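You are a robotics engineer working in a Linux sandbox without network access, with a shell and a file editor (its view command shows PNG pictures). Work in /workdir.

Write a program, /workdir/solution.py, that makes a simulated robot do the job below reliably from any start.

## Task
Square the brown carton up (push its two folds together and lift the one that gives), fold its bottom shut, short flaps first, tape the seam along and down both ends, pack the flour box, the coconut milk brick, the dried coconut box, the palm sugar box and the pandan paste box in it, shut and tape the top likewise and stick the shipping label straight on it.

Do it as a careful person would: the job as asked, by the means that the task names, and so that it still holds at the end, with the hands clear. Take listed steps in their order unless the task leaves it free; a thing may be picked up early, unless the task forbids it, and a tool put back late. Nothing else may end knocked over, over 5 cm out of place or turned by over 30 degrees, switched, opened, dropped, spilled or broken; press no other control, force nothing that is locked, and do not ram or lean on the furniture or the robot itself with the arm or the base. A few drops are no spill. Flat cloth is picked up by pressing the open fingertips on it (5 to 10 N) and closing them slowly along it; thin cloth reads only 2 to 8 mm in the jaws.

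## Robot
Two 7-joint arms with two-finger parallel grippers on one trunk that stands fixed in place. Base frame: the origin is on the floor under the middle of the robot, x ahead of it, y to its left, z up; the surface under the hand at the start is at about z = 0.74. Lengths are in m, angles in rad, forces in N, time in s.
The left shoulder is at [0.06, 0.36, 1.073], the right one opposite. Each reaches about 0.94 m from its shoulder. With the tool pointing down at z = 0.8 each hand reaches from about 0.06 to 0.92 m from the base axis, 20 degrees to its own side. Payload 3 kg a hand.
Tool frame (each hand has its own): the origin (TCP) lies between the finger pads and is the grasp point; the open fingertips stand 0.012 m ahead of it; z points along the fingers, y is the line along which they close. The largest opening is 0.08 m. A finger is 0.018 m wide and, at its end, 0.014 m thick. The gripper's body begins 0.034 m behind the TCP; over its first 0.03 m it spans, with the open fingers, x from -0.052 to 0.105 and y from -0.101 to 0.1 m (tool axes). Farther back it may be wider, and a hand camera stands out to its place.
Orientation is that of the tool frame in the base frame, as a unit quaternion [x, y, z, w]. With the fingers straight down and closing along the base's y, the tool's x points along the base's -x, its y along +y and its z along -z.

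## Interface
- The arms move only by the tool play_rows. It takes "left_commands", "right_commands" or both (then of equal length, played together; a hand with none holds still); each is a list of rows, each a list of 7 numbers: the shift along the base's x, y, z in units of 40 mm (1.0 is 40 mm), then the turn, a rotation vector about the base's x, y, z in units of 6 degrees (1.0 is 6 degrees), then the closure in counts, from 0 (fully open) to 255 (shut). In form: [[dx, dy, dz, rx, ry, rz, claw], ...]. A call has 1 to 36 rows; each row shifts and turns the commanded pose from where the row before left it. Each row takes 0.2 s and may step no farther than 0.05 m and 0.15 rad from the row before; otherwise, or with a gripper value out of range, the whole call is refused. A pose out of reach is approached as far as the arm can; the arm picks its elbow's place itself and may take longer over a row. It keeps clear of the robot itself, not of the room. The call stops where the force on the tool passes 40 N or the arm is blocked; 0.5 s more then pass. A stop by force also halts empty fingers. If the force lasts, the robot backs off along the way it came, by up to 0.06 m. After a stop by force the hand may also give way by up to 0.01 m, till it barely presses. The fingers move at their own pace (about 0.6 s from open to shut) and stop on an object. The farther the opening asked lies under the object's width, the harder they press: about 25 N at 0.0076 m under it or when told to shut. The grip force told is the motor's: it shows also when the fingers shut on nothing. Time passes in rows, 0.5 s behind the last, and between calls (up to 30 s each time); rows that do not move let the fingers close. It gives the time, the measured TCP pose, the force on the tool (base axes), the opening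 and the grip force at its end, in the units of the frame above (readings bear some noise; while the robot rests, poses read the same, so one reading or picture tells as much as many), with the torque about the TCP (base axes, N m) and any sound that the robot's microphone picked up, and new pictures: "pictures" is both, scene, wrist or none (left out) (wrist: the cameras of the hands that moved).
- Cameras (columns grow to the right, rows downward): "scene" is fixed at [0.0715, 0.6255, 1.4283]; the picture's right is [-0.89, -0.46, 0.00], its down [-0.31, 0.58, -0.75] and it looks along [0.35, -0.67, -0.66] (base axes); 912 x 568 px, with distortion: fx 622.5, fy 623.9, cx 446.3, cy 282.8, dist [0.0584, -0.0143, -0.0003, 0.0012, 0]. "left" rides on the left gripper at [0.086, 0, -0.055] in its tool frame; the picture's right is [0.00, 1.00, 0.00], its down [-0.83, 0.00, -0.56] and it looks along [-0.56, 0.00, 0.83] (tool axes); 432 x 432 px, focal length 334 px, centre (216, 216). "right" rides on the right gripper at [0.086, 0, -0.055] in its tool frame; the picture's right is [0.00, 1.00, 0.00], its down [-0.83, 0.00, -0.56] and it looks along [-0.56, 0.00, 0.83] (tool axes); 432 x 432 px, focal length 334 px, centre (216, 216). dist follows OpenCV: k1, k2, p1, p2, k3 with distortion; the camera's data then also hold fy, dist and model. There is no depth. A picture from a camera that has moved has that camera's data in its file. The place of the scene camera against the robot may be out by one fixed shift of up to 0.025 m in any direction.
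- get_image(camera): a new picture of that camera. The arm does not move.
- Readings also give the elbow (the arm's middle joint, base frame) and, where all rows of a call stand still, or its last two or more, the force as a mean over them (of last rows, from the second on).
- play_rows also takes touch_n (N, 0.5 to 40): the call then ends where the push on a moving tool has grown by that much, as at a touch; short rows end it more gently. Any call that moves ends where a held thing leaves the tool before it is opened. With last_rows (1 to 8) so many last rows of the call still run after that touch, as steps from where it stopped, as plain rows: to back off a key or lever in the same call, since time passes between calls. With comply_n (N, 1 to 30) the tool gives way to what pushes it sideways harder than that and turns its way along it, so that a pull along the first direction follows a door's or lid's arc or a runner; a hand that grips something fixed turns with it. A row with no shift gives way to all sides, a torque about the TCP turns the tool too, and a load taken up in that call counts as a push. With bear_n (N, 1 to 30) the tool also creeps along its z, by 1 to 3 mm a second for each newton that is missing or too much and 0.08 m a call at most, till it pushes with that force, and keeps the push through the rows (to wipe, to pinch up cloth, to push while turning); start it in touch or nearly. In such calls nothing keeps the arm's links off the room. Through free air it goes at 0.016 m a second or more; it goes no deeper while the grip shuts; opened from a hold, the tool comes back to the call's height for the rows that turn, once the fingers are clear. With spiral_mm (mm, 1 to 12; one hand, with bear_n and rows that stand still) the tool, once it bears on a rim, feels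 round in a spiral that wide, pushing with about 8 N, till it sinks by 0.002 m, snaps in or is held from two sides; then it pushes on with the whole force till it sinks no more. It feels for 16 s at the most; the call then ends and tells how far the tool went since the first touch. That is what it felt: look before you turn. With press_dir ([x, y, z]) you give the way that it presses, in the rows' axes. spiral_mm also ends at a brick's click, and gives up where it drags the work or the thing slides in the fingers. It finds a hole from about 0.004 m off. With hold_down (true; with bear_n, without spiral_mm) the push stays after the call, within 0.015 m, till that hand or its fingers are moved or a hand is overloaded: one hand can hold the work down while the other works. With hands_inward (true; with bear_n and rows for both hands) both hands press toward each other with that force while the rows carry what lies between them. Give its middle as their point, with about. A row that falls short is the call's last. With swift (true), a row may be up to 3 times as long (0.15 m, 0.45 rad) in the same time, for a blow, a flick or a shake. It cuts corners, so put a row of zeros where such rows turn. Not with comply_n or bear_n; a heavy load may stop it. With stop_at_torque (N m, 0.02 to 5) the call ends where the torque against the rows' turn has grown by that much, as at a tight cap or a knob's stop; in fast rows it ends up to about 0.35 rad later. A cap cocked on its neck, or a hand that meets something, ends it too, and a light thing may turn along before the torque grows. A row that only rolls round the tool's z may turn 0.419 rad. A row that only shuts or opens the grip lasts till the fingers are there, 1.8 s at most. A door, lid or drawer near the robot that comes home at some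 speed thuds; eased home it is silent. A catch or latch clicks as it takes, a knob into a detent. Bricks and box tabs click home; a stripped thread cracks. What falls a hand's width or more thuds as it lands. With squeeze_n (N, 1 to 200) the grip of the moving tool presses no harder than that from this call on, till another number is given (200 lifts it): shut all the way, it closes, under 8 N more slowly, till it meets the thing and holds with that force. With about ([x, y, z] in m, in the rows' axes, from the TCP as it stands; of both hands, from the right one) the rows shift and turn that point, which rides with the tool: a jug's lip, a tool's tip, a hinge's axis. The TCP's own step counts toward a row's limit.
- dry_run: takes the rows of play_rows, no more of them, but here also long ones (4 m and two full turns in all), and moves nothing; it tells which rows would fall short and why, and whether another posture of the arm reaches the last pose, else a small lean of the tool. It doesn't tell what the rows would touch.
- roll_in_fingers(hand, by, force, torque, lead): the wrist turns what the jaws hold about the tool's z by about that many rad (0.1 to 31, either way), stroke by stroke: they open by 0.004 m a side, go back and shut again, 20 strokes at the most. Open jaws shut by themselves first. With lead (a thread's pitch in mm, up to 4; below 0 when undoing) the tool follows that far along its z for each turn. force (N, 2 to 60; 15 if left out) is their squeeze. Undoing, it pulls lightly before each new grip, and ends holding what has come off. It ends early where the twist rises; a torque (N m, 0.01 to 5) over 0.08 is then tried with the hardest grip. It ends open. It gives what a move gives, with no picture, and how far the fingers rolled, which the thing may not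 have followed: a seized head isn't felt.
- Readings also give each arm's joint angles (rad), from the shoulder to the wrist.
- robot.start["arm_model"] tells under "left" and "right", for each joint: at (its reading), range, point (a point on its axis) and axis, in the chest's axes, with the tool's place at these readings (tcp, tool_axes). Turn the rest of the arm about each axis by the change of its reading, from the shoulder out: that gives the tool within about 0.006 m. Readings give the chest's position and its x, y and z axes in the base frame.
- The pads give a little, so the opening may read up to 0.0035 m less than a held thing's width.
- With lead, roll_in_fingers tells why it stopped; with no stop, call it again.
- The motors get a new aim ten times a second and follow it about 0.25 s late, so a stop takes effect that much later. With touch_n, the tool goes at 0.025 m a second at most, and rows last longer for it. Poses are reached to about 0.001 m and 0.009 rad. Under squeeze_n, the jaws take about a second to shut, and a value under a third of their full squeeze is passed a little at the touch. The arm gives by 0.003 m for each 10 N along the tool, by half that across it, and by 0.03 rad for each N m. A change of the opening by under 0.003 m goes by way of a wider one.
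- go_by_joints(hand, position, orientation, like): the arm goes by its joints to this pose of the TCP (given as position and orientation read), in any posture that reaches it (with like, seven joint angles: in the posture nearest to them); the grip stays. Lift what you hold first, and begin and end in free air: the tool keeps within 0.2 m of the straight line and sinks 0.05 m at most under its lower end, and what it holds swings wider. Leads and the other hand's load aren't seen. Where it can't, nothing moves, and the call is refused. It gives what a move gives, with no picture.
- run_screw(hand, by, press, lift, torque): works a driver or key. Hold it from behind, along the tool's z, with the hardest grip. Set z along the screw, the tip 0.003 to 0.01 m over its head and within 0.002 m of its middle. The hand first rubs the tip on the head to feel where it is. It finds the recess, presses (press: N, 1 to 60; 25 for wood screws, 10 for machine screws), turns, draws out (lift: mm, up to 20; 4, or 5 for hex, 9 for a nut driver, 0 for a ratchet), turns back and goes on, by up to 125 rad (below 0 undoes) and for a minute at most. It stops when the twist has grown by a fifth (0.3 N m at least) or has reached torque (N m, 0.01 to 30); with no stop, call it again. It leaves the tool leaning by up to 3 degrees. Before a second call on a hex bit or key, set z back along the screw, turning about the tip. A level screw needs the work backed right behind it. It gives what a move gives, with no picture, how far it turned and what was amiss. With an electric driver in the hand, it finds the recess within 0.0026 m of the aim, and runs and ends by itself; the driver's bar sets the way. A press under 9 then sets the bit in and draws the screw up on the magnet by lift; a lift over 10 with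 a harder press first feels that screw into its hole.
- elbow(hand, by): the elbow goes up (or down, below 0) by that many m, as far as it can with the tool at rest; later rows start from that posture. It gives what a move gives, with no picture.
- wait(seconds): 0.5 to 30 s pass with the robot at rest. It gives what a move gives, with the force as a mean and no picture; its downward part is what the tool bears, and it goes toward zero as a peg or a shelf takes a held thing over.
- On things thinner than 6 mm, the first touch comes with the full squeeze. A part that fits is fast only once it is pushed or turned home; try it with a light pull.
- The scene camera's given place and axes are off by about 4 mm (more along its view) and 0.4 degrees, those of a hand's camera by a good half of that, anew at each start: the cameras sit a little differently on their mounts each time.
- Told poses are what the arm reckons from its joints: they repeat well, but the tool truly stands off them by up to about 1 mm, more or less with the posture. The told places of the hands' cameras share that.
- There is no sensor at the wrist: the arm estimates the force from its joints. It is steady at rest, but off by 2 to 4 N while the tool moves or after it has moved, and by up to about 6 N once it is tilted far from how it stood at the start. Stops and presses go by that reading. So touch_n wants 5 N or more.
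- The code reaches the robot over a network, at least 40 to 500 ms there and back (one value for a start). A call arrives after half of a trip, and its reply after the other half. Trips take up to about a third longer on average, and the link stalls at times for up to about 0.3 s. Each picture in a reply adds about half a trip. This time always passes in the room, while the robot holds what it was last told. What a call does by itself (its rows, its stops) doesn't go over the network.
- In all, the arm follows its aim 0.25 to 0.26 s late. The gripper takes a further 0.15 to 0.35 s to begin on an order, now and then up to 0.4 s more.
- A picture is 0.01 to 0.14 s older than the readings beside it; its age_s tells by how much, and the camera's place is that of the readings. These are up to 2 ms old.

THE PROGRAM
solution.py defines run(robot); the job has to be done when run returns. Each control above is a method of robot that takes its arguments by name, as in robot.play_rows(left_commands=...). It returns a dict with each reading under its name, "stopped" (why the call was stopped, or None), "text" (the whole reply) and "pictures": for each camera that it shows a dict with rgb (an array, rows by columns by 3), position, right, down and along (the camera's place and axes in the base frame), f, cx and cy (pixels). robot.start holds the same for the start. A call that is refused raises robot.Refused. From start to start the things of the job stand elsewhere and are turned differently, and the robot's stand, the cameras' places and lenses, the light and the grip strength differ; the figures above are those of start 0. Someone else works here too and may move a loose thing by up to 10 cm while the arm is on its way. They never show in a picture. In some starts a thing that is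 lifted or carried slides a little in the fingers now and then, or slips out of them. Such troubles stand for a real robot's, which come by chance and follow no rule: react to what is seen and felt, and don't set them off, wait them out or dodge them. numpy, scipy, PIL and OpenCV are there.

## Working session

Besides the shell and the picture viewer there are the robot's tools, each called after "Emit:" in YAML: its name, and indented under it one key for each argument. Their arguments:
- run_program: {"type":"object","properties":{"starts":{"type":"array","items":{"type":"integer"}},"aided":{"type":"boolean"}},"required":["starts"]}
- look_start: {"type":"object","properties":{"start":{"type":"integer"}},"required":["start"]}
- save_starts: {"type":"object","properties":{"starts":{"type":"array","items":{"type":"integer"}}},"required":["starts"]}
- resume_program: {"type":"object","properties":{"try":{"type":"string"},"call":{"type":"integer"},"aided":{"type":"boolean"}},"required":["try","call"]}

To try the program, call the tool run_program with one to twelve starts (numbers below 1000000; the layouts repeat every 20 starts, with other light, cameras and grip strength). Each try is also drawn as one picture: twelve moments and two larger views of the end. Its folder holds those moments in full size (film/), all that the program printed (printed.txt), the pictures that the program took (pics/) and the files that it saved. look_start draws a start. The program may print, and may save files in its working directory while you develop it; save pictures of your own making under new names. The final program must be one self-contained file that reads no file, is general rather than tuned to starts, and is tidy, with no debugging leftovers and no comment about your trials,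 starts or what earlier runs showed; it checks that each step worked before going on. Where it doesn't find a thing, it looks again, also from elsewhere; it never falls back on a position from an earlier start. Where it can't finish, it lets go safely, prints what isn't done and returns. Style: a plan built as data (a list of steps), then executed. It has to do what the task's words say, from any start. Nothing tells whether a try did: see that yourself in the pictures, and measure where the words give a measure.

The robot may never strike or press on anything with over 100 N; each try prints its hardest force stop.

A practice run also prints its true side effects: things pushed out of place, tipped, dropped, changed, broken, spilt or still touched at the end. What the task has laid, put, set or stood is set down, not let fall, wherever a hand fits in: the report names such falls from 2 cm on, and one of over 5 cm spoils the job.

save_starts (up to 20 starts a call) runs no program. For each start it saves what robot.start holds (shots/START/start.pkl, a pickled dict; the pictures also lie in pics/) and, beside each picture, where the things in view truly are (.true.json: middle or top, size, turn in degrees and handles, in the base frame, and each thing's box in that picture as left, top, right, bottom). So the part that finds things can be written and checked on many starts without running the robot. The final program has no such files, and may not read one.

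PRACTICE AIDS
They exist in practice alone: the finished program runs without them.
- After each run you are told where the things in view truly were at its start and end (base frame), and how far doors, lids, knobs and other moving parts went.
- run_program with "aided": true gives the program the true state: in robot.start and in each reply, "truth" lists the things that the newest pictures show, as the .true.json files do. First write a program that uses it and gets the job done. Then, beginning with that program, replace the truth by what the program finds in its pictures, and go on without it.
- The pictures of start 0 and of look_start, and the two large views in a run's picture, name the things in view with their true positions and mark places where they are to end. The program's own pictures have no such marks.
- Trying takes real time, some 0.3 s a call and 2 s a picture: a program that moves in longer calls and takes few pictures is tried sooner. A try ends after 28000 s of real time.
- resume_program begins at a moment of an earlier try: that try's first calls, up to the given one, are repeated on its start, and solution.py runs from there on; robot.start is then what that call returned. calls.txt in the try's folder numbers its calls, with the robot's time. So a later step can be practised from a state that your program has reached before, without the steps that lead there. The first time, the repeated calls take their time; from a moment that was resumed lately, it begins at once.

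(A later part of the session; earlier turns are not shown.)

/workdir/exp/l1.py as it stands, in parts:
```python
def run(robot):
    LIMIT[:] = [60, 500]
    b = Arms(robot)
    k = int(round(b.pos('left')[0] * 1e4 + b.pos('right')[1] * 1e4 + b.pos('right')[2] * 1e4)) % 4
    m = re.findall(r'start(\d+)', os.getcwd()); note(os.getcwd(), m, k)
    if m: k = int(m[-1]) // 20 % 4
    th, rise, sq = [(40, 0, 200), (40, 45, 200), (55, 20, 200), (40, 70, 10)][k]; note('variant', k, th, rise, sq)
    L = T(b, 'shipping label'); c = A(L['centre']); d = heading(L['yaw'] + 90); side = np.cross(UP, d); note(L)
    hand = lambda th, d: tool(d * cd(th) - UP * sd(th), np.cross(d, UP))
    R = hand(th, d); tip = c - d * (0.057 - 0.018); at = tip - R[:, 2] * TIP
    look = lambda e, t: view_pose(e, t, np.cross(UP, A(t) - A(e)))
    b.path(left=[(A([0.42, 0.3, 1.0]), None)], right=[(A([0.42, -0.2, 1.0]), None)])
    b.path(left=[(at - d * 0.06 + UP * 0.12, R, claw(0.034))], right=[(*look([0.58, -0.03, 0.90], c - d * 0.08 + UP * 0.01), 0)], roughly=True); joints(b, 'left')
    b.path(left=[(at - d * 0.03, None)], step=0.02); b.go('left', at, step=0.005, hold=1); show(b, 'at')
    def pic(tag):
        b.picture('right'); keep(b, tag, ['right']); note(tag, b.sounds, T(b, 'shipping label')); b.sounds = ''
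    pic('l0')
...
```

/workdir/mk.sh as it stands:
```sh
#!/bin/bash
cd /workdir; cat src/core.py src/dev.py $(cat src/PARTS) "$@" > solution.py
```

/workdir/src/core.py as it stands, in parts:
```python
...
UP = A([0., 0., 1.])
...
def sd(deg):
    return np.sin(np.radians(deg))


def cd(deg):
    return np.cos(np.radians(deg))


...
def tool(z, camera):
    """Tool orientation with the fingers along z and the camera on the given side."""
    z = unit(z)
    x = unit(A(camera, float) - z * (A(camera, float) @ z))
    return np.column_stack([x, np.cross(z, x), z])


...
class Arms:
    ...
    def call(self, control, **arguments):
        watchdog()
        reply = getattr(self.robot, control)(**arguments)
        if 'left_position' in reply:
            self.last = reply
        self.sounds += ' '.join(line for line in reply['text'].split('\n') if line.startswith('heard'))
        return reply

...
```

```bash
cd /workdir; cat src/square.py; echo ------; cat src/fold.py; echo -----; cat src/tape.py; echo -----; cat src/pack.py; cat pm.py; cat tools.py
```

```text
TABLE = 0.74
LENGTH, WIDTH, BOARD = 0.24, 0.17, 0.0035     # carton: hinge to hinge, and its board
FLAP = 0.086
RIM = 0.051                                   # hinges of the long flaps from the middle
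SHORT_RIM = 0.047                             # hinges of the short flaps


def open_flat(b, c, u, shift):
    """Pushes the folds together, lifts the right one and swings the walls past upright."""
    v = np.cross(UP, u)
    z = u * sd(8) - UP * cd(8)
    R = tool(z, -u)
    left = c - u * (LENGTH / 2 + 0.013) + UP * 0.003 - z * TIP
    right = c + u * (LENGTH / 2 + WIDTH + 0.015) + UP * 0.005 - z * TIP
    b.path(left=[(left + UP * 0.12, R, 110)], right=[(right + UP * 0.12, R, 110)])
    b.path(left=[(left + UP * 0.01, R)], right=[(right + UP * 0.01, R)], step=0.03)
    b.path(left=[(left, R)], right=[(right, R)], step=0.004, hold=1)
    b.by('right', -u * 0.03, step=0.002, touch_n=7)
    edge = A([0.009, 0, 0.006])
    fold = b.p['right'] + R @ edge
    b.by('right', -u * 0.005, step=0.002)
    b.by('right', UP * 0.012, step=0.003)
    b.by('right', -u * 0.012, step=0.002, hold=2)
    heel = A([-0.009, 0, 0.012])
    foot = left + R @ heel

    def pusher(a, s):
        lean = np.interp(a, [10, 60, 120], [-8, -5, 0])
        Ra = tool(-u * sd(lean) - UP * cd(lean), -u)
        return fold + u * (s - 0.003 + WIDTH * (cd(a) - cd(2))) + UP * WIDTH * (sd(a) - sd(2)) - Ra @ edge, Ra

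    def stop(a, s):
        lean = np.interp(a, [10, 50], [8, 20])
        Ra = tool(u * sd(lean) - UP * cd(lean), -u)
        back = max(0, 0.020 - 0.066 * cd(a) / sd(a))
        return foot + UP * 0.018 * (sd(lean) - sd(8)) + u * (s - back) - Ra @ heel, Ra

    swing = [(a, np.interp(a, [30, 90], [0, shift])) for a in range(13, 107, 3)]
    b.path(right=[pusher(*w) for w in swing], left=[stop(*w) for w in swing])
    b.wait(20)
    swing = range(103, 38, -3)
    b.path(right=[pusher(a, shift) for a in swing], left=[stop(max(a, 60), shift) for a in swing])
    b.by('right', u * 0.03 + UP * 0.05)
    return lambda a: stop(max(a, 60), shift)


def overfold(b, c, u, a0, stop):
    """Takes the raised fold between the fingers and sets the creases well past square."""
    v = np.cross(UP, u)
    gap = 0.034

    def vee(a, out=0., lift=0.):
        mid = u * cd(a / 2) + UP * sd(a / 2)
        corner = c + u * (LENGTH / 2 + WIDTH * cd(a)) + UP * (BOARD + WIDTH * sd(a)) + mid * BOARD / sd(a / 2)
        return corner - mid * (gap / 2 * cd(a / 2) / sd(a / 2) - TIP - out) + UP * lift, tool(-mid, -v)

    def swing(start, end, lift, with_stop):
        angles = list(np.linspace(start, end, int(abs(end - start) / 3) + 1)[1:])
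        while angles:
            why = b.path(right=[vee(a, 0, lift(a)) for a in angles], left=[stop(a) for a in angles] if with_stop else None)
            if not why:
                break
            if 'left the tool' not in why:
                raise Trouble('the carton jammed while it was squared')
            near = int(np.argmin([np.linalg.norm(vee(a)[0] - b.pos('right')) for a in angles]))
            angles = angles[near + 1:]

    b.go('right', *vee(a0, 0.07), claw(gap))
    b.go('right', *vee(a0, 0.002), step=0.01)
    swing(a0, 112, lambda a: np.interp(a, [100, 112], [0.002, 0]), True); show(b, 112)
    b.by('left', -u * 0.02 + UP * 0.03, step=0.01)
    b.by('left', -u * 0.10 + UP * 0.15)
    swing(112, 133, lambda a: 0, False); show(b, 133)
    b.wait(30)
    swing(133, 82, lambda a: np.interp(a, [85, 105], [0.012, 0]), False)
    b.go('right', *vee(82, 0.06, 0.012))


def quarter_turn(b, c, u, sense, lowest, c_end, u_end, grip_at=A([0., 0., 0.])):
    """Clamps the short walls between the hands and rolls the carton by a right angle about its length."""
    reach = LENGTH / 2 + BOARD + 0.0143
    out = np.cross(UP, u)

    def hands(centre, axis, roll, gap):
        spin = turn(axis, sense * (roll - 45))
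        at = centre + turn(axis, sense * roll) @ turn(UP, bearing(axis) - bearing(u)) @ grip_at
        return {h: (at + s * axis * (reach + gap), spin @ tool(-s * axis - UP, s * axis - UP))
                for h, s in (('left', -1), ('right', 1))}

    def move(states, **kw):
        poses = [hands(*s) for s in states]
        return b.path(**{h: [(*q[h], claw(0.06)) for q in poses] for h in HANDS}, **kw)

    high = TABLE + 0.185 if sense else c[2] + 0.015
    move([(c + UP * 0.12, u, 0, 0.03), (c, u, 0, 0.02)]); show(b, 'around')
    move([(c, u, 0, -0.003)], step=0.004, hold=3); show(b, 'clamp')
    top, top_end = A([*c[:2], high]), A([*c_end[:2], high])
    move([(top, u, 0, -0.003)], step=0.02)
    yaw = wrap(bearing(u_end) - bearing(u))
    move([(top + (top_end - top) * k, turn(UP, yaw * k) @ u, 90 * k, -0.003) for k in np.linspace(0, 1, 19)[1:]], hold=3); show(b, 'turned')
    end = A([*c_end[:2], TABLE + lowest + 0.001])
    move([(end + UP * 0.01, u_end, 90, -0.003)], step=0.02)
    move([(end, u_end, 90, -0.003)], step=0.003, hold=3); show(b, 'down')
    move([(end, u_end, 90, 0.004)], step=0.002)
    move([(end, u_end, 90, 0.04), (end + UP * 0.1, u_end, 90, 0.06)], step=0.02)
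------


def tuck_short_flaps(b, rim, u, beyond):
    """Both hands fold the short flaps in from the ends, that many degrees past level. rim: middle of the opening."""
    hinge = rim - UP * (RIM - SHORT_RIM)

    def move(states, **kw):
        paths = {h: [] for h in HANDS}
        for inward, height, slope in states:
            for h, s in (('left', -1), ('right', 1)):
                R = tool(-s * u * cd(slope) - UP * sd(slope), -UP)
                tip = hinge + s * u * (LENGTH / 2 - inward) + UP * height
                paths[h].append((tip - R @ A([0.009, 0, TIP]), R, claw(0.03)))
        return b.path(**paths, **kw)

    move([(-0.07, 0.13, 35), (-0.04, 0.07, 25), (-0.02, 0.05, 25)])
    move([(0.012, 0.046, 25), (0.028, 0.032, 25), (0.028, BOARD, 25)], step=0.006)
    move([(0.028 * cd(a) + BOARD * sd(a), BOARD * cd(a) - 0.028 * sd(a), max(25, a + 3)) for a in (beyond / 2, beyond)], step=0.003); show(b, 'tucked'); true_carton(b)
    b.wait(15)
    move([(0.025, 0.01, 30), (0.0, 0.06, 25)], step=0.01)
    move([(-0.06, 0.14, 40)]); true_carton(b)


def long_flap_poses(rim, u, side):
    """Poses in which shut fingers push a long flap (side -1 near, +1 far) to the given angles."""
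    w = np.cross(UP, u) * side
    ahead = turn(UP, -50) @ -w
    R = tool(ahead * sd(40) - UP * cd(40), -ahead)
    corners = [R @ A([x, y, TIP]) for x in (-0.008, 0.008) for y in (-0.014, 0.014)]

    def pose(angle, clear=0.):
        radius = np.interp(angle, [20, 70, 90], [0.072, 0.042, 0.034])
        up, out = UP * cd(angle) - w * sd(angle), w * cd(angle) + UP * sd(angle)
        point = rim + w * WIDTH / 2 + u * side * 0.04 + up * radius + out * (BOARD + clear)
        return point - R @ A([0, 0, TIP]) + out * (R[:, 2] @ out * TIP - min(q @ out for q in corners)), R, 255
    return pose


def close_long_flaps(b, rim, u):
    w = np.cross(UP, u)
    R = tool(-UP, -w)
    hold = rim - w * 0.05 + UP * (TIP - 0.004)
    far, near = long_flap_poses(rim, u, 1), long_flap_poses(rim, u, -1)
    b.path(left=[(hold + w * 0.015 + UP * 0.14, R, 0)], right=[(far(0, 0.04)[0] + UP * 0.06 + u * 0.12, turn(UP, 60) @ DOWN, 255)]); joints(b, 'left')
    b.go('left', hold + w * 0.015 + UP * 0.045, step=0.02)
    b.path(left=[(hold + w * 0.012 + UP * 0.028, None), (hold + w * 0.003 + UP * 0.015, None), (hold, None)], step=0.008, hold=1); show(b, 'straddle'); true_carton(b)
    b.path(right=[(None, far(0)[1]), far(0, 0.04), far(0, 0.015)]); show(b, 'far'); joints(b, 'right')
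    b.path(right=[far(a) for a in range(0, 91, 10)] + [far(90, -0.002)], step=0.008, hold=1); show(b, 90); true_carton(b)
    b.path(left=[(hold + w * 0.008 + UP * 0.02, None), (hold + w * 0.008 + UP * 0.12, None)], step=0.02); true_carton(b)
    b.path(left=[(near(0, 0.04)[0] + UP * 0.07, *near(0)[1:]), near(0, 0.015)]); show(b, 'near'); joints(b, 'left')
    b.path(left=[near(a) for a in range(0, 91, 10)] + [near(90, -0.002)], step=0.008, hold=1); show(b, 90); true_carton(b)
    b.wait(20)
    b.path(left=[near(a) for a in (75, 60, 45, 35)] + [(near(35, 0.03)[0] + UP * 0.06 - u * 0.1, None)],
           right=[far(a) for a in (75, 60, 45, 35)] + [(far(35, 0.03)[0] + UP * 0.06 + u * 0.1, None)], step=0.015)
    true_carton(b)
-----


ROLLER = A([0.235, -0.034, 0.])               # in the gun's frame: x to its head, z up as it lies
ROLLER_RADIUS = 0.012
TAIL = 0.06                                   # how far the tape runs down each end
GUN_GRIP = A([0.032, 0, 0.002])
GUN_WAY = A([0.58, -0.5, 1.2]), tool(heading(17) - UP, [0, -1, 0])


def gun_axes(tilt, travel):
    """The gun with its head down, leading the handle by tilt degrees."""
    x, y = travel * sd(tilt) - UP * cd(tilt), -travel * cd(tilt) - UP * sd(tilt)
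    return np.column_stack([x, y, np.cross(x, y)])


def gun_grasp(pitch):
    return tool([sd(pitch), 0, -cd(pitch)], [-1, 0, 0])


def heard(b):
    l = [l for l in b.last['text'].split('\n') if 'hear' in l]
    if l: note('     ', l)


def tape_seam(b, top, t, grip, Rg):
    w = np.cross(t, UP)
    end = LENGTH / 2 + BOARD + ROLLER_RADIUS
    ride = ROLLER_RADIUS - 0.002

    def pose(s, h, tilt):
        G = gun_axes(tilt, t)
        return top + t * s + UP * h + G @ (grip - ROLLER), G @ Rg

    b.go('right', *GUN_WAY)
    b.go('right', *pose(-end - 0.05, 0.05, 20)); joints(b, 'right')
    b.go('left', top + t * 0.06 + UP * 0.12, tool(-UP, t), 0, squeeze_n=200, pictures='both')
    b.go('left', top + t * 0.06 + UP * (TIP + 0.004), step=0.008)
    b.by('left', -UP * 0.008, step=0.002, hold=3, pictures='both'); show(b, 'hold'); true_carton(b, False)
    b.go('right', *pose(-end - 0.01, -TAIL, 20), hold=2); show(b, 'wall')
    b.go('right', *pose(-end + 0.010, -TAIL, 20), step=0.003, hold=3); show(b, 'press')
    b.go('right', *pose(-end + 0.010, -0.01, 20), step=0.004, hold=1); show(b, 'up'); heard(b)
    b.path(right=[pose(-end + ROLLER_RADIUS - 0.002 * cd(a), ride * sd(a), 20) for a in (0, 20, 45, 70, 90)], step=0.003, hold=2); show(b, 'corner'); heard(b)
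    b.go('right', *pose(-0.04, ride, 20), step=0.005, hold=1); show(b, 'top'); heard(b); true_carton(b)
    b.by('left', UP * 0.1, step=0.01)
    RL = tool(-w * sd(25) - UP * cd(25), w + t * 0.5)
    b.go('left', top + w * 0.16 + t * 0.1 + UP * 0.12, RL, 255); joints(b, 'left')
    b.path(right=[pose(0.0, ride, 5), pose(0.06, ride, -15), pose(0.11, ride, -35)], step=0.008, spin=0.04, hold=1); show(b, 'end'); heard(b)
    at = top + w * 0.055 - t * 0.02 - RL[:, 2] * TIP
    b.path(left=[(at + UP * 0.04, None), (at + UP * 0.006, None)], step=0.02)
    b.go('left', at - UP * 0.001, step=0.002, hold=2); show(b, 'hold')
    b.path(right=[pose(*q) for q in ((end - 0.012, ride, -45), (end, ride, -56), (end + 0.008, 0.006, -60), (end + 0.008, -0.008, -60),
                                     (end, -0.012, -60), (end - 0.006, -0.014, -60))], step=0.004, spin=0.04, hold=1); show(b, 'round'); heard(b)
    b.go('right', *pose(end - 0.006, -TAIL, -60), step=0.004, hold=1); show(b, 'down'); heard(b); joints(b, 'right')
    for tilt in (-44, -39, -34):
        b.go('right', *pose(end - 0.006, -TAIL, tilt), spin=0.04, hold=2); show(b, tilt); heard(b)
        if 'snap' in b.last['text']:
            break
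    b.go('right', *pose(end + 0.04, -TAIL, tilt), step=0.008); heard(b)
    b.path(left=[(at + UP * 0.1 + w * 0.1, None), (A([0.6, 0.25, 1.1]), DOWN, 0)])
    b.by('right', UP * 0.15)
    b.go('right', *GUN_WAY)
-----


BOXES = {'flour box': (0.12, 0.055, 0.04), 'coconut milk brick': (0.08, 0.05, 0.036), 'dried coconut box': (0.10, 0.055, 0.038),
         'palm sugar box': (0.07, 0.052, 0.034), 'pandan paste box': (0.085, 0.034, 0.034)}
GRIP_DEPTH = 0.004                            # TCP under the top of a box
OFF_CENTRE = 0.029                            # TCP from the carton's middle, so that the hand's camera fits in


def stow(b, h, c, u, size, side, floor):
    """Lowers the held box into the open carton; side: 0 for the middle, or the end that it is pushed to."""
    far = np.cross(UP, u)
    level = tool(-UP, -far)
    line = A([*c[:2], 0.]) + far * OFF_CENTRE
    brim = c[2] + RIM + FLAP

    def toward(end, height):
        """The pose that gets farthest to that end; the forearm must stay above the flaps."""
        tilt = {1: 13, 0: 0, -1: 7}[end]
        reach = LENGTH / 2 - 0.002 - 0.101 * cd(tilt) + 0.037 * sd(tilt)
        return line + u * end * reach + UP * height, tool(u * end * sd(tilt) - UP * cd(tilt), -far)

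    block_first = tool(-UP * cd(8) - far * sd(8), -far)
    b.go(h, line + UP * (brim + 0.06) - far * 0.012, block_first)
    b.path(**{h: [(line + UP * (brim - 0.052) - far * 0.016, block_first), (line + UP * (brim - 0.060) - far * 0.007, block_first),
                  (line + UP * (brim - 0.085) - far * 0.007, block_first), (line + UP * (brim - 0.10), level),
                  toward(side, floor + size[2] + 0.012)]}, step=0.012, hold=1); show(b, 'in', [h])
    b.by(h, -UP * 0.022, step=0.002, touch_n=5); show(b, 'set', [h])
    b.grip(h, claw(size[1] + (0.014 if side else 0.006)))
    over = floor + size[2] + TIP + 0.012
    if side:
        low = floor + size[2] - 0.002
        b.path(**{h: [(b.p[h] - b.R[h][:, 2] * 0.026 + UP * 0.003, None), (line + UP * over, level)]}, step=0.01); true_carton(b); note(T(b, NAME[0]))
        b.grip(h, 255)
        b.path(**{h: [toward(-side, over), toward(-side, low), (line + UP * low - u * side * 0.017, level)]}, step=0.008); show(b, 'beside', [h])
        b.path(**{h: [(None, None, claw(w)) for w in (0.015, 0.03, 0.045, 0.06, 0.07, 0.08, 0.08, 0.08)] + [(line + UP * low - u * side * 0.005, None)]}, step=0.004, hold=2); show(b, 'pushed', [h])
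        b.grip(h, claw(0.06))
    b.path(**{h: [(line + UP * over, None), (line + UP * (brim + 0.06), None)]}, step=0.02)
    true_carton(b); note(T(b, NAME[0]))
NAME = ['']
import sys, pickle, numpy as np
from PIL import Image, ImageDraw
def sheet(ims, names, cols, scale, out='/workdir/pics/m.png'):
    w=int(max(i.shape[1] for i in ims)*scale); h=int(max(i.shape[0] for i in ims)*scale); cols=min(cols,len(ims)); rows=(len(ims)+cols-1)//cols
    W=Image.new('RGB',(w*cols,h*rows))
    for k,(i,n) in enumerate(zip(ims,names)):
        i=Image.fromarray(np.asarray(i,np.uint8)).convert('RGB'); i=i.resize((int(i.width*scale),int(i.height*scale)),Image.LANCZOS); ImageDraw.Draw(i).text((3,3),n,fill=(0,255,255)); W.paste(i,((k%cols)*w,(k//cols)*h))
    W.save(out)
if __name__=='__main__':
    F=sys.argv[3:]; sheet([pickle.load(open(f,'rb'))['rgb'] for f in F],[f.replace('runs/','') for f in F],int(sys.argv[1]),float(sys.argv[2]))
import json, numpy as np, cv2
from scipy.spatial.transform import Rotation as Rot
A=np.array
def load(png):
    c=json.load(open(png[:-4]+'.json')); c={k:(A(v,float) if isinstance(v,list) else v) for k,v in c.items()}
    c['rgb']=cv2.imread(png)[:,:,::-1].copy(); return c
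def proj(c,P):
    d=A(P,float)-c['position']; x=d@c['right']; y=d@c['down']; z=d@c['along']
    z=np.where(z>1e-3,z,np.nan); x=x/z; y=y/z
    if 'dist' in c:
        k1,k2,p1,p2,k3=c['dist']; r2=x*x+y*y; s=1+k1*r2+k2*r2*r2+k3*r2**3
        x,y=x*s+2*p1*x*y+p2*(r2+2*x*x), y*s+p1*(r2+2*y*y)+2*p2*x*y
    return np.stack([c['cx']+c['f']*x, c['cy']+c.get('fy',c['f'])*y],-1)
def ray(c,uv):
    u=(uv[0]-c['cx'])/c['f']; v=(uv[1]-c['cy'])/c.get('fy',c['f'])
    if 'dist' in c:
        u,v=cv2.undistortPoints(A([[[u,v]]]),np.eye(3),c['dist'])[0,0]
    d=c['along']+u*c['right']+v*c['down']; return d/np.linalg.norm(d)
def onz(c,uv,z):
    d=ray(c,uv); return c['position']+d*(z-c['position'][2])/d[2]
def tri(obs):
    M=np.zeros((3,3)); b=np.zeros(3)
    for c,uv in obs:
        d=ray(c,uv); Q=np.eye(3)-np.outer(d,d); M+=Q; b+=Q@c['position']
    return np.linalg.solve(M,b)
def rect(c,o,ex,ey,xr,yr,res=0.0005,grid=0.01,gain=1.3):
    xs=np.arange(xr[0],xr[1],res); ys=np.arange(yr[1],yr[0],-res)
    P=A(o)+xs[None,:,None]*A(ex)+ys[:,None,None]*A(ey)
    uv=np.nan_to_num(proj(c,P)-0.5,nan=-10).astype(np.float32)
    im=cv2.remap(c['rgb'],uv[...,0],uv[...,1],cv2.INTER_CUBIC); im=np.clip(im.astype(float)*gain,0,255).astype(np.uint8)
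    if grid:
        ov=im.copy()
        for x in np.arange(np.ceil(xr[0]/grid),xr[1]/grid)*grid:
            u=int(round((x-xr[0])/res)); cv2.line(ov,(u,0),(u,im.shape[0]),(0,255,255),1); cv2.putText(im,f'{x*1000:.0f}',(u+1,10),0,0.33,(255,255,0),1)
        for y in np.arange(np.ceil(yr[0]/grid),yr[1]/grid)*grid:
            v=int(round((yr[1]-y)/res)); cv2.line(ov,(0,v),(im.shape[1],v),(0,255,255),1); cv2.putText(im,f'{y*1000:.0f}',(1,v-1),0,0.33,(255,255,0),1)
        im=cv2.addWeighted(im,0.8,ov,0.2,0)
    return im
def save(im,name='m'): cv2.imwrite(f'/workdir/pics/{name}.png',im[:,:,::-1])
def rz(d): return Rot.from_euler('z',d,degrees=True).as_matrix()
```

```bash
cd /workdir; python3 - <<E
s=open('src/core.py').read()
s=s.replace("""        if 'left_position' in reply:
            self.last = reply
""","""        self.last = {**self.last, **reply}
""")
open('src/core.py','w').write(s)
s=open('exp/l1.py').read()
s=s.replace("tool(d * cd(th) - UP * sd(th), np.cross(d, UP))","tool(d * cd(th) - UP * sd(th), np.cross(UP, d))")
open('exp/l1.py','w').write(s)
E
./mk.sh exp/l1.py; python3 -c "import ast;ast.parse(open('/workdir/solution.py').read())"; cat shots/0/pics/*scene*.true.json | head -c 5000
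```

```text
{"time_s": 0.0, "things": [{"name": "brown carton", "centre": [0.381, 0.005, 0.742], "size": [0.24, 0.101, 0.004], "yaw": -93.0, "tilt": 0, "foot_top_z": [0.74, 0.743], "box": [392, 301, 509, 378]}, {"name": "flour box", "centre": [0.417, 0.195, 0.76], "size": [0.12, 0.055, 0.04], "yaw": -4.0, "tilt": 0, "foot_top_z": [0.74, 0.78], "box": [327, 342, 425, 423]}, {"name": "brown carton inside", "top": [0.336, 0.007, 0.828], "size": [0.228, 0.158], "yaw": -93.0}, {"name": "coconut milk brick", "centre": [0.331, 0.293, 0.758], "size": [0.08, 0.05, 0.036], "yaw": -34.0, "tilt": 0, "foot_top_z": [0.74, 0.776], "box": [360, 424, 426, 509]}, {"name": "dried coconut box", "centre": [0.582, -0.023, 0.759], "size": [0.1, 0.055, 0.038], "yaw": -81.0, "tilt": 0, "foot_top_z": [0.74, 0.778], "box": [334, 228, 391, 287]}, {"name": "palm sugar box", "centre": [0.593, -0.243, 0.757], "size": [0.07, 0.052, 0.034], "yaw": -92.0, "tilt": 0, "foot_top_z": [0.74, 0.774], "box": [401, 173, 443, 212]}, {"name": "pandan paste box", "centre": [0.42, 0.302, 0.757], "size": [0.085, 0.034, 0.034], "yaw": 89.0, "tilt": 0, "foot_top_z": [0.74, 0.774], "box": [292, 405, 359, 482]}, {"name": "shipping label", "centre": [0.65, 0.249, 0.815], "size": [0.076, 0.114, 0.0], "yaw": -60.0, "tilt": 0, "foot_top_z": [0.814, 0.816], "box": [155, 300, 255, 342]}, {"name": "carton leaflet", "centre": [0.766, -0.047, 0.873], "size": [0.42, 0.193, 0.265], "yaw": -90.0, "tilt": 0, "foot_top_z": [0.74, 1.005], "box": [174, 64, 392, 314]}, {"name": "wooden pusher", "centre": [0.453, 0.425, 0.781], "size": [0.068, 0.058, 0.082], "yaw": -90.0, "tilt": 0, "foot_top_z": [0.74, 0.822], "box": [187, 463, 273, 552]}, {"name": "brown carton back top flap", "centre": [0.465, -0.17, 0.752], "handles": [[0.5, -0.172,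 0.752]], "moves": "turns", "axis": [0.06, 1.0, 0.0], "pivot": [0.422, -0.168, 0.752], "now": 0.0, "shut_open": [90.0, 0.0], "box": [408, 195, 515, 278]}, {"name": "label feeder", "centre": [0.672, 0.262, 0.777], "size": [0.12, 0.118, 0.075], "yaw": -60.0, "tilt": 0, "foot_top_z": [0.74, 0.815], "box": [128, 292, 241, 392]}, {"name": "red tape gun", "centre": [0.522, -0.385, 0.769], "size": [0.307, 0.125, 0.058], "yaw": -2.0, "tilt": 0, "foot_top_z": [0.74, 0.798], "handles": [[0.428, -0.4, 0.769]], "box": [433, 120, 565, 187]}, {"name": "crank handle", "centre": [0.34, 0.476, 0.753], "size": [0.081, 0.027, 0.069], "yaw": 0.0, "tilt": 88, "foot_top_z": [0.735, 0.77], "box": [269, 559, 296, 574]}, {"name": "brown carton front top flap", "centre": [0.475, 0.0, 0.742], "handles": [[0.509, -0.002, 0.742]], "moves": "turns", "axis": [-0.06, -1.0, 0.0], "pivot": [0.432, 0.002, 0.742], "now": 0.0, "shut_open": [90.0, 0.0], "box": [346, 263, 451, 348]}, {"name": "brown carton back wall", "centre": [0.372, -0.165, 0.752], "moves": "turns", "axis": [-1.0, 0.06, 0.0], "pivot": [0.365, -0.285, 0.75], "now": 178.0, "shut_open": [90.0, 0.0], "box": [450, 207, 567, 302]}]}
```

Emit:
run_program:
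  starts: [0,20,40]
  aided: true

```text
start 0: the program crashed; ended at 34 s after 23 calls; force stops 1, the hardest at 50 N; side effects: kit label is still touched; picture: runs/052_start0/film.png
truly, at the start (base frame, m): brown carton middle [0.381, 0.005, 0.742], turned -93.0 degrees; flour box middle [0.417, 0.195, 0.76], turned -4.0 degrees; brown carton inside top [0.336, 0.007, 0.828], turned -93.0 degrees; coconut milk brick middle [0.331, 0.293, 0.758], turned -34.0 degrees; dried coconut box middle [0.582, -0.023, 0.759], turned -81.0 degrees; palm sugar box middle [0.593, -0.243, 0.757], turned -92.0 degrees; pandan paste box middle [0.42, 0.302, 0.757], turned 89.0 degrees; shipping label middle [0.65, 0.249, 0.815], turned -60.0 degrees; carton leaflet middle [0.766, -0.047, 0.873], turned -90.0 degrees; wooden pusher middle [0.453, 0.425, 0.781], turned -90.0 degrees; brown carton back top flap middle [0.465, -0.17, 0.752], turned to 0.0 degrees (shut 90.0, open 0.0); label feeder middle [0.672, 0.262, 0.777], turned -60.0 degrees; red tape gun middle [0.522, -0.385, 0.769], turned -2.0 degrees; crank handle middle [0.34, 0.476, 0.753], turned 0.0 degrees; brown carton front top flap middle [0.475, 0.0, 0.742], turned to 0.0 degrees (shut 90.0, open 0.0); brown carton back wall middle [0.372, -0.165, 0.752], turned to 178.0 degrees (shut 90.0, open 0.0)
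truly, at the end (base frame, m): brown carton middle [0.38, 0.006, 0.742], turned -93.0 degrees; flour box middle [0.405, 0.195, 0.76], turned -8.0 degrees; coconut milk brick middle [0.331, 0.293, 0.758], turned -34.0 degrees; dried coconut box middle [0.582, -0.023, 0.759], turned -81.0 degrees; palm sugar box middle [0.593, -0.243, 0.757], turned -92.0 degrees; pandan paste box middle [0.42, 0.302, 0.757], turned 89.0 degrees; shipping label middle [0.411, -0.001, 0.77], turned -101.0 degrees; brown carton left wall middle [0.382, 0.041, 0.749], turned to 2.0 degrees (shut 90.0, open 0.0); brown carton left bottom flap middle [0.292, 0.046, 0.749], turned to 0.0 degrees (shut 90.0, open 0.0); brown carton front bottom flap middle [0.286, 0.011, 0.742], turned to 0.1 degrees (shut 90.0, open 0.0); brown carton left top flap middle [0.472, 0.035, 0.749], turned to 0.0 degrees (shut 90.0, open 0.0); brown carton front top flap middle [0.473, 0.0, 0.742], turned to 0.1 degrees (shut 90.0, open 0.0); brown carton back top flap middle [0.463, -0.17, 0.752], turned to 0.0 degrees (shut 90.0, open 0.0); brown carton back wall middle [0.369, -0.164, 0.752], turned to 178.0 degrees (shut 90.0, open 0.0); brown carton back bottom flap middle [0.276, -0.158, 0.752], turned to 0.0 degrees (shut 90.0, open 0.0); red tape gun middle [0.522, -0.385, 0.769], turned -2.0 degrees
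truly, parts that move: brown carton back top flap turns from 90 (shut) to 0 (open) degrees: 0 at the start, 0 to 0 on the way, 0 at the end; brown carton front top flap turns from 90 (shut) to 0 (open) degrees: 0 at the start, 0 to 0.1 on the way, 0.1 at the end; brown carton back wall turns from 90 (shut) to 0 (open) degrees: 178 at the start, 178 to 178 on the way, 178 at the end; brown carton back bottom flap turns from 90 (shut) to 0 (open) degrees: 0 at the start, 0 to 0 on the way, 0 at the end; brown carton left top flap turns from 90 (shut) to 0 (open) degrees: 0 at the start, 0 to 0 on the way, 0 at the end; brown carton left wall turns from 90 (shut) to 0 (open) degrees: 2 at the start, 2 to 2 on the way, 2 at the end; brown carton left bottom flap turns from 90 (shut) to 0 (open) degrees: 0 at the start, 0 to 0 on the way, 0 at the end; brown carton front bottom flap turns from 90 (shut) to 0 (open) degrees: 0 at the start, 0 to 0.1 on the way, 0.1 at the end
Traceback (most recent call last):
  File "solution.py", line 371, in run
    b.go('left', tip + d * s + UP * h - R[:, 2] * TIP, step=0.006, hold=1); show(b, 'lay', ['left']); pic(f'l{7+i}')
    ~~~~^^^^^^^^^^^^^^^^^^^^^^^^^^^^^^^^^^^^^^^^^^^^^^^^^^^^^^^^^^^^^^^^^^
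  File "solution.py", line 177, in go
    return self.path(**{h: [(p, R) if c is None else (p, R, c)]}, **kw)
           ~~~~~~~~~^^^^^^^^^^^^^^^^^^^^^^^^^^^^^^^^^^^^^^^^^^^^^^^^^^^
  File "solution.py", line 164, in path
    raise (Slipped if slipped else Trouble)(why)
<run_path>.Trouble: stopped in row 6 (left hand): the force on the tool passed its limit at 50 N (the readings are from after the stop); the commanded pose is now the measured one

start 20: the program crashed; ended at 43 s after 23 calls; force stops 1, the hardest at 42 N; side effects: kit label is still touched; picture: runs/052_start20/film.png
truly, at the start (base frame, m): brown carton middle [0.381, 0.005, 0.742], turned -93.0 degrees; flour box middle [0.417, 0.195, 0.76], turned -4.0 degrees; brown carton inside top [0.336, 0.007, 0.828], turned -93.0 degrees; coconut milk brick middle [0.331, 0.293, 0.758], turned -34.0 degrees; dried coconut box middle [0.582, -0.023, 0.759], turned -81.0 degrees; palm sugar box middle [0.593, -0.243, 0.757], turned -92.0 degrees; pandan paste box middle [0.42, 0.302, 0.757], turned 89.0 degrees; shipping label middle [0.65, 0.249, 0.815], turned -60.0 degrees; brown carton back top flap middle [0.465, -0.17, 0.752], turned to 0.0 degrees (shut 90.0, open 0.0); brown carton back wall middle [0.372, -0.165, 0.752], turned to 178.0 degrees (shut 90.0, open 0.0); wooden pusher middle [0.453, 0.425, 0.781], turned -90.0 degrees; brown carton front top flap middle [0.475, 0.0, 0.742], turned to 0.0 degrees (shut 90.0, open 0.0); label feeder middle [0.672, 0.262, 0.777], turned -60.0 degrees; brown carton left top flap middle [0.473, 0.035, 0.749], turned to 0.0 degrees (shut 90.0, open 0.0); carton leaflet middle [0.766, -0.047, 0.873], turned -90.0 degrees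; brown carton left wall middle [0.383, 0.04, 0.749], turned to 2.0 degrees (shut 90.0, open 0.0)
truly, at the end (base frame, m): brown carton middle [0.382, 0.004, 0.742], turned -93.0 degrees; flour box middle [0.417, 0.195, 0.76], turned -4.0 degrees; brown carton inside top [0.337, 0.007, 0.828], turned -93.0 degrees; coconut milk brick middle [0.331, 0.293, 0.758], turned -34.0 degrees; dried coconut box middle [0.582, -0.023, 0.759], turned -81.0 degrees; palm sugar box middle [0.593, -0.243, 0.757], turned -92.0 degrees; pandan paste box middle [0.42, 0.302, 0.757], turned 89.0 degrees; shipping label middle [0.41, 0.0, 0.77], turned -100.0 degrees; brown carton left wall middle [0.384, 0.039, 0.749], turned to 2.0 degrees (shut 90.0, open 0.0); brown carton left bottom flap middle [0.294, 0.044, 0.749], turned to 0.0 degrees (shut 90.0, open 0.0); brown carton front bottom flap middle [0.288, 0.01, 0.742], turned to 0.1 degrees (shut 90.0, open 0.0); brown carton left top flap middle [0.474, 0.034, 0.749], turned to 0.0 degrees (shut 90.0, open 0.0); brown carton front top flap middle [0.475, -0.002, 0.742], turned to 0.0 degrees (shut 90.0, open 0.0); brown carton back top flap middle [0.465, -0.171, 0.752], turned to 0.0 degrees (shut 90.0, open 0.0); brown carton back wall middle [0.371, -0.166, 0.752], turned to 178.0 degrees (shut 90.0, open 0.0); brown carton back bottom flap middle [0.278, -0.16, 0.752], turned to 0.0 degrees (shut 90.0, open 0.0)
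truly, parts that move: brown carton back top flap turns from 90 (shut) to 0 (open) degrees: 0 at the start, 0 to 0 on the way, 0 at the end; brown carton back wall turns from 90 (shut) to 0 (open) degrees: 178 at the start, 178 to 178 on the way, 178 at the end; brown carton front top flap turns from 90 (shut) to 0 (open) degrees: 0 at the start, 0 to 0 on the way, 0 at the end; brown carton left top flap turns from 90 (shut) to 0 (open) degrees: 0 at the start, 0 to 0 on the way, 0 at the end; brown carton left wall turns from 90 (shut) to 0 (open) degrees: 2 at the start, 2 to 2 on the way, 2 at the end; brown carton back bottom flap turns from 90 (shut) to 0 (open) degrees: 0 at the start, 0 to 0 on the way, 0 at the end; brown carton left bottom flap turns from 90 (shut) to 0 (open) degrees: 0 at the start, 0 to 0 on the way, 0 at the end; brown carton front bottom flap turns from 90 (shut) to 0 (open) degrees: 0 at the start, 0 to 0.1 on the way, 0.1 at the end
Traceback (most recent call last):
  File "solution.py", line 371, in run
    b.go('left', tip + d * s + UP * h - R[:, 2] * TIP, step=0.006, hold=1); show(b, 'lay', ['left']); pic(f'l{7+i}')
    ~~~~^^^^^^^^^^^^^^^^^^^^^^^^^^^^^^^^^^^^^^^^^^^^^^^^^^^^^^^^^^^^^^^^^^
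  File "solution.py", line 177, in go
    return self.path(**{h: [(p, R) if c is None else (p, R, c)]}, **kw)
           ~~~~~~~~~^^^^^^^^^^^^^^^^^^^^^^^^^^^^^^^^^^^^^^^^^^^^^^^^^^^
  File "solution.py", line 164, in path
    raise (Slipped if slipped else Trouble)(why)
<run_path>.Trouble: stopped in row 6 (left hand): the force on the tool passed its limit at 42 N (the readings are from after the stop); the commanded pose is now the measured one

start 40: the program ran to its end; ended at 41 s after 28 calls; force stops 0; side effects: kit label is still touched; picture: runs/052_start40/film.png
truly, at the start (base frame, m): flour box middle [0.417, 0.195, 0.76], turned -4.0 degrees; brown carton inside top [0.336, 0.007, 0.828], turned -93.0 degrees; coconut milk brick middle [0.331, 0.293, 0.758], turned -34.0 degrees; dried coconut box middle [0.582, -0.023, 0.759], turned -81.0 degrees; palm sugar box middle [0.593, -0.243, 0.757], turned -92.0 degrees; pandan paste box middle [0.42, 0.302, 0.757], turned 89.0 degrees; shipping label middle [0.65, 0.249, 0.815], turned -60.0 degrees; wooden pusher middle [0.453, 0.425, 0.781], turned -90.0 degrees; carton leaflet middle [0.766, -0.047, 0.873], turned -90.0 degrees; brown carton back top flap middle [0.465, -0.17, 0.752], turned to 0.0 degrees (shut 90.0, open 0.0); crank handle middle [0.34, 0.476, 0.753], turned 0.0 degrees; brown carton right top flap middle [0.459, -0.205, 0.745], turned to -0.0 degrees (shut 90.0, open 0.0); label feeder middle [0.672, 0.262, 0.777], turned -60.0 degrees; brown carton front top flap middle [0.475, 0.0, 0.742], turned to 0.0 degrees (shut 90.0, open 0.0); red tape gun middle [0.522, -0.385, 0.769], turned -2.0 degrees; brown carton back wall middle [0.372, -0.165,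 0.752], turned to 178.0 degrees (shut 90.0, open 0.0)
truly, at the end (base frame, m): flour box middle [0.417, 0.195, 0.76], turned -4.0 degrees; brown carton inside top [0.283, -0.005, 0.828], turned -70.0 degrees; coconut milk brick middle [0.331, 0.293, 0.758], turned -34.0 degrees; dried coconut box middle [0.582, -0.023, 0.759], turned -81.0 degrees; palm sugar box middle [0.593, -0.243, 0.757], turned -92.0 degrees; pandan paste box middle [0.42, 0.302, 0.757], turned 89.0 degrees; shipping label middle [0.364, 0.02, 0.787], turned -77.0 degrees; brown carton left wall middle [0.313, 0.044, 0.749], turned to 2.0 degrees (shut 90.0, open 0.0); brown carton left top flap middle [0.398, 0.075, 0.748], turned to 0.2 degrees (shut 90.0, open 0.0); brown carton front top flap middle [0.413, 0.043, 0.742], turned to 0.0 degrees (shut 90.0, open 0.0); brown carton left bottom flap middle [0.229, 0.013, 0.749], turned to 0.0 degrees (shut 90.0, open 0.0); brown carton front bottom flap middle [0.237, -0.021, 0.742], turned to 0.1 degrees (shut 90.0, open 0.0); brown carton right wall middle [0.396, -0.182, 0.745], turned to 2.0 degrees (shut 90.0, open 0.0); brown carton back wall middle [0.384, -0.149, 0.752], turned to 178.0 degrees (shut 90.0, open 0.0); brown carton right top flap middle [0.48, -0.151, 0.745], turned to -0.0 degrees (shut 90.0, open 0.0); brown carton right bottom flap middle [0.312, -0.213, 0.745], turned to -0.0 degrees (shut 90.0, open 0.0)
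truly, parts that move: brown carton back top flap turns from 90 (shut) to 0 (open) degrees: 0 at the start, 0 to 0 on the way, 0 at the end; brown carton right top flap turns from 90 (shut) to 0 (open) degrees: -0 at the start, -0 to -0 on the way, -0 at the end; brown carton front top flap turns from 90 (shut) to 0 (open) degrees: 0 at the start, 0 to 0 on the way, 0 at the end; brown carton back wall turns from 90 (shut) to 0 (open) degrees: 178 at the start, 178 to 178 on the way, 178 at the end; brown carton right wall turns from 90 (shut) to 0 (open) degrees: 2 at the start, 2 to 2 on the way, 2 at the end; brown carton back bottom flap turns from 90 (shut) to 0 (open) degrees: 0 at the start, 0 to 0 on the way, 0 at the end; brown carton right bottom flap turns from 90 (shut) to 0 (open) degrees: -0 at the start, -0 to -0 on the way, -0 at the end; brown carton left top flap turns from 90 (shut) to 0 (open) degrees: 0 at the start, 0 to 0.2 on the way, 0.2 at the end
```

```bash
cd /workdir; for s in 0 20 40; do cut -c1-220 runs/052_start$s/log.txt | head -30; done; python3 pm.py 5 0.8 runs/052_start0/l{0,1,2,3,4}_right.pkl runs/052_start20/l{0,1,2,3,4}_right.pkl runs/052_start40/l{0,1,2,3,4}_right.pkl
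```

```text
/workdir/runs/052_start0 ['0'] 0
variant 0 40 0 200
{'name': 'shipping label', 'centre': [0.65, 0.249, 0.815], 'size': [0.076, 0.114, 0.0], 'yaw': -60.0, 'tilt': 0, 'foot_top_z': [0.814, 0.816]}
    q left -0.14 0.08 0.59 2.45 -1.56 0.72 0.71 elbow 0.16 0.33 1.38
[at] t=9.4 | L 608 225 822 e -0 -0 -1 0.2d F 4 1 -1 w 34.0 | R 581 71 910 e 0 -0 -0 0.3d F 3 1 2 w 79.9
l0  {'name': 'shipping label', 'centre': [0.65, 0.249, 0.815], 'size': [0.076, 0.114, 0.0], 'yaw': -60.0, 'tilt': 0, 'foot_top_z': [0.814, 0.816]}
[shut] t=10.7 | L 606 223 829 e -2 -2 6 0.8d F -6 0 14 w 4.9
l1  {'name': 'shipping label', 'centre': [0.651, 0.25, 0.822], 'size': [0.076, 0.114, 0.0], 'yaw': -59.0, 'tilt': 0, 'foot_top_z': [0.815, 0.829]}
STOPPED stopped in row 11 (left hand): the held thing left the tool; the commanded pose is now the measured one
stopped in row 11 (left hand): the held thing left the tool; the commanded pose is now the measured one
[pull] t=13.6 | L 576 206 822 e 0 0 0 0.0d F 3 0 -2 w 0.0
l2  {'name': 'shipping label', 'centre': [0.614, 0.229, 0.826], 'size': [0.076, 0.114, 0.0], 'yaw': -62.0, 'tilt': 58, 'foot_top_z': [0.793, 0.859]}
[pull] t=16.6 | L 541 186 823 e -0 0 0 0.0d F 4 1 -2 w 0.0
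l3  {'name': 'shipping label', 'centre': [0.591, 0.215, 0.81], 'size': [0.076, 0.114, 0.0], 'yaw': -62.0, 'tilt': 13, 'foot_top_z': [0.793, 0.827]}
[pull] t=19.5 | L 506 167 823 e -1 1 0 0.0d F 3 0 -1 w 0.0
l4  {'name': 'shipping label', 'centre': [0.55, 0.191, 0.78], 'size': [0.076, 0.114, 0.0], 'yaw': -62.0, 'tilt': 46, 'foot_top_z': [0.74, 0.821]}
l6  {'name': 'shipping label', 'centre': [0.384, 0.002, 0.84], 'size': [0.076, 0.114, 0.0], 'yaw': -101.0, 'tilt': 79, 'foot_top_z': [0.783, 0.898]}
[lay] t=30.2 | L 366 7 835 e -1 -0 0 0.3d F 0 -1 -2 w 0.0
l7  {'name': 'shipping label', 'centre': [0.396, 0.002, 0.789], 'size': [0.076, 0.114, 0.0], 'yaw': -101.0, 'tilt': 2, 'foot_top_z': [0.75, 0.828]}
[lay] t=32.4 | L 367 7 800 e -1 -0 0 0.3d F 1 -0 -1 w 0.0
l8  {'name': 'shipping label', 'centre': [0.413, -0.001, 0.774], 'size': [0.076, 0.114, 0.0], 'yaw': -101.0, 'tilt': 9, 'foot_top_z': [0.75, 0.797]}
STOPPED stopped in row 6 (left hand): the force on the tool passed its limit at 50 N (the readings are from after the stop); the commanded pose is now the measured one
/workdir/runs/052_start20 ['20'] 2
variant 1 40 45 200
{'name': 'shipping label', 'centre': [0.65, 0.249, 0.815], 'size': [0.076, 0.114, 0.0], 'yaw': -60.0, 'tilt': 0, 'foot_top_z': [0.814, 0.816]}
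    q left -0.10 0.08 0.54 2.45 -1.55 0.72 0.70 elbow 0.16 0.33 1.38
[at] t=10.2 | L 608 224 823 e -1 -1 0 0.3d F -1 -2 1 w 33.6 | R 582 71 910 e 1 -1 -0 0.2d F -2 1 2 w 80.0
l0  {'name': 'shipping label', 'centre': [0.65, 0.249, 0.815], 'size': [0.076, 0.114, 0.0], 'yaw': -60.0, 'tilt': 0, 'foot_top_z': [0.814, 0.816]}
[shut] t=12.4 | L 605 222 828 e -3 -3 5 0.6d F -9 -2 11 w 5.1
l1  {'name': 'shipping label', 'centre': [0.651, 0.25, 0.82], 'size': [0.076, 0.114, 0.0], 'yaw': -59.0, 'tilt': 0, 'foot_top_z': [0.815, 0.826]}
[pull] t=16.1 | L 584 211 852 e -0 -0 1 0.2d F -0 -2 -0 w 0.3
l2  {'name': 'shipping label', 'centre': [0.63, 0.238, 0.832], 'size': [0.076, 0.114, 0.0], 'yaw': -59.0, 'tilt': 15, 'foot_top_z': [0.815, 0.85]}
[pull] t=19.9 | L 560 196 880 e 0 -0 0 0.2d F -0 -1 -0 w 0.3
l3  {'name': 'shipping label', 'centre': [0.602, 0.221, 0.846], 'size': [0.076, 0.114, 0.0], 'yaw': -59.0, 'tilt': 34, 'foot_top_z': [0.815, 0.878]}
[pull] t=23.7 | L 536 182 908 e 1 -0 -0 0.2d F -1 -2 -1 w 0.3
l4  {'name': 'shipping label', 'centre': [0.57, 0.203, 0.863], 'size': [0.076, 0.114, 0.0], 'yaw': -59.0, 'tilt': 51, 'foot_top_z': [0.82, 0.906]}
l6  {'name': 'shipping label', 'centre': [0.38, 0.005, 0.845], 'size': [0.076, 0.114, 0.0], 'yaw': -100.0, 'tilt': 79, 'foot_top_z': [0.789, 0.902]}
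[lay] t=36.6 | L 368 7 835 e 1 -1 0 0.4d F 0 -1 -1 w 0.3
l7  {'name': 'shipping label', 'centre': [0.392, 0.002, 0.793], 'size': [0.076, 0.114, 0.0], 'yaw': -100.0, 'tilt': 6, 'foot_top_z': [0.753, 0.833]}
[lay] t=39.6 | L 368 7 800 e 1 -0 1 0.3d F 2 -2 1 w 0.3
l8  {'name': 'shipping label', 'centre': [0.409, 0.0, 0.776], 'size': [0.076, 0.114, 0.0], 'yaw': -100.0, 'tilt': 16, 'foot_top_z': [0.752, 0.801]}
STOPPED stopped in row 6 (left hand): the force on the tool passed its limit at 42 N (the readings are from after the stop); the commanded pose is now the measured one
/workdir/runs/052_start40 ['40'] 2
variant 2 55 20 200
{'name': 'shipping label', 'centre': [0.65, 0.249, 0.815], 'size': [0.076, 0.114, 0.0], 'yaw': -60.0, 'tilt': 0, 'foot_top_z': [0.814, 0.816]}
    q left -0.04 0.06 0.41 2.44 -1.15 0.53 0.30 elbow 0.15 0.33 1.38
[at] t=10.6 | L 611 226 825 e 0 -0 1 0.2d F 0 0 0 w 34.0 | R 581 71 910 e 0 -1 -0 0.2d F -1 0 1 w 79.9
l0  {'name': 'shipping label', 'centre': [0.65, 0.249, 0.815], 'size': [0.076, 0.114, 0.0], 'yaw': -60.0, 'tilt': 0, 'foot_top_z': [0.814, 0.816]}
[shut] t=12.0 | L 613 227 836 e 2 1 11 1.5d F -1 5 23 w 4.4
l1  {'name': 'shipping label', 'centre': [0.654, 0.251, 0.827], 'size': [0.076, 0.114, 0.0], 'yaw': -60.0, 'tilt': 0, 'foot_top_z': [0.815, 0.839]}
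[pull] t=14.9 | L 578 206 840 e -0 -1 1 0.2d F 1 -1 -1 w 0.3
l2  {'name': 'shipping label', 'centre': [0.617, 0.23, 0.828], 'size': [0.076, 0.114, 0.0], 'yaw': -60.0, 'tilt': 5, 'foot_top_z': [0.812, 0.844]}
[pull] t=17.9 | L 545 188 854 e -1 -1 1 0.2d F 1 0 -1 w 0.3
l3  {'name': 'shipping label', 'centre': [0.583, 0.211, 0.836], 'size': [0.076, 0.114, 0.0], 'yaw': -60.0, 'tilt': 19, 'foot_top_z': [0.813, 0.858]}
[pull] t=20.9 | L 511 169 868 e -1 -1 2 0.2d F 1 1 -1 w 0.3
l4  {'name': 'shipping label', 'centre': [0.532, 0.182, 0.822], 'size': [0.076, 0.114, 0.0], 'yaw': -60.0, 'tilt': 63, 'foot_top_z': [0.772, 0.872]}
l6  {'name': 'shipping label', 'centre': [0.378, 0.005, 0.855], 'size': [0.076, 0.114, 0.0], 'yaw': -100.0, 'tilt': 78, 'foot_top_z': [0.799, 0.911]}
[lay] t=31.3 | L 366 7 836 e -1 -1 2 0.3d F 0 -0 1 w 0.3
l7  {'name': 'shipping label', 'centre': [0.387, 0.003, 0.797], 'size': [0.076, 0.114, 0.0], 'yaw': -100.0, 'tilt': 22, 'foot_top_z': [0.753, 0.842]}
[lay] t=33.4 | L 367 7 802 e -0 -0 2 0.3d F -0 0 1 w 0.3
l8  {'name': 'shipping label', 'centre': [0.406, 0.0, 0.779], 'size': [0.076, 0.114, 0.0], 'yaw': -100.0, 'tilt': 27, 'foot_top_z': [0.752, 0.807]}
[lay] t=35.4 | L 367 7 783 e -1 -0 11 0.7d F -3 7 24 w 0.3
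l9  {'name': 'shipping label', 'centre': [0.408, 0.0, 0.77], 'size': [0.076, 0.114, 0.0], 'yaw': -100.0, 'tilt': 2, 'foot_top_z': [0.75, 0.79]}
m0  {'name': 'shipping label', 'centre': [0.403, 0.0, 0.769], 'size': [0.076, 0.114, 0.0], 'yaw': -100.0, 'tilt': 3, 'foot_top_z': [0.75, 0.787]}
m1  {'name': 'shipping label', 'centre': [0.364, 0.02, 0.787], 'size': [0.076, 0.114, 0.0], 'yaw': -77.0, 'tilt': 56, 'foot_top_z': [0.75, 0.823]}
```

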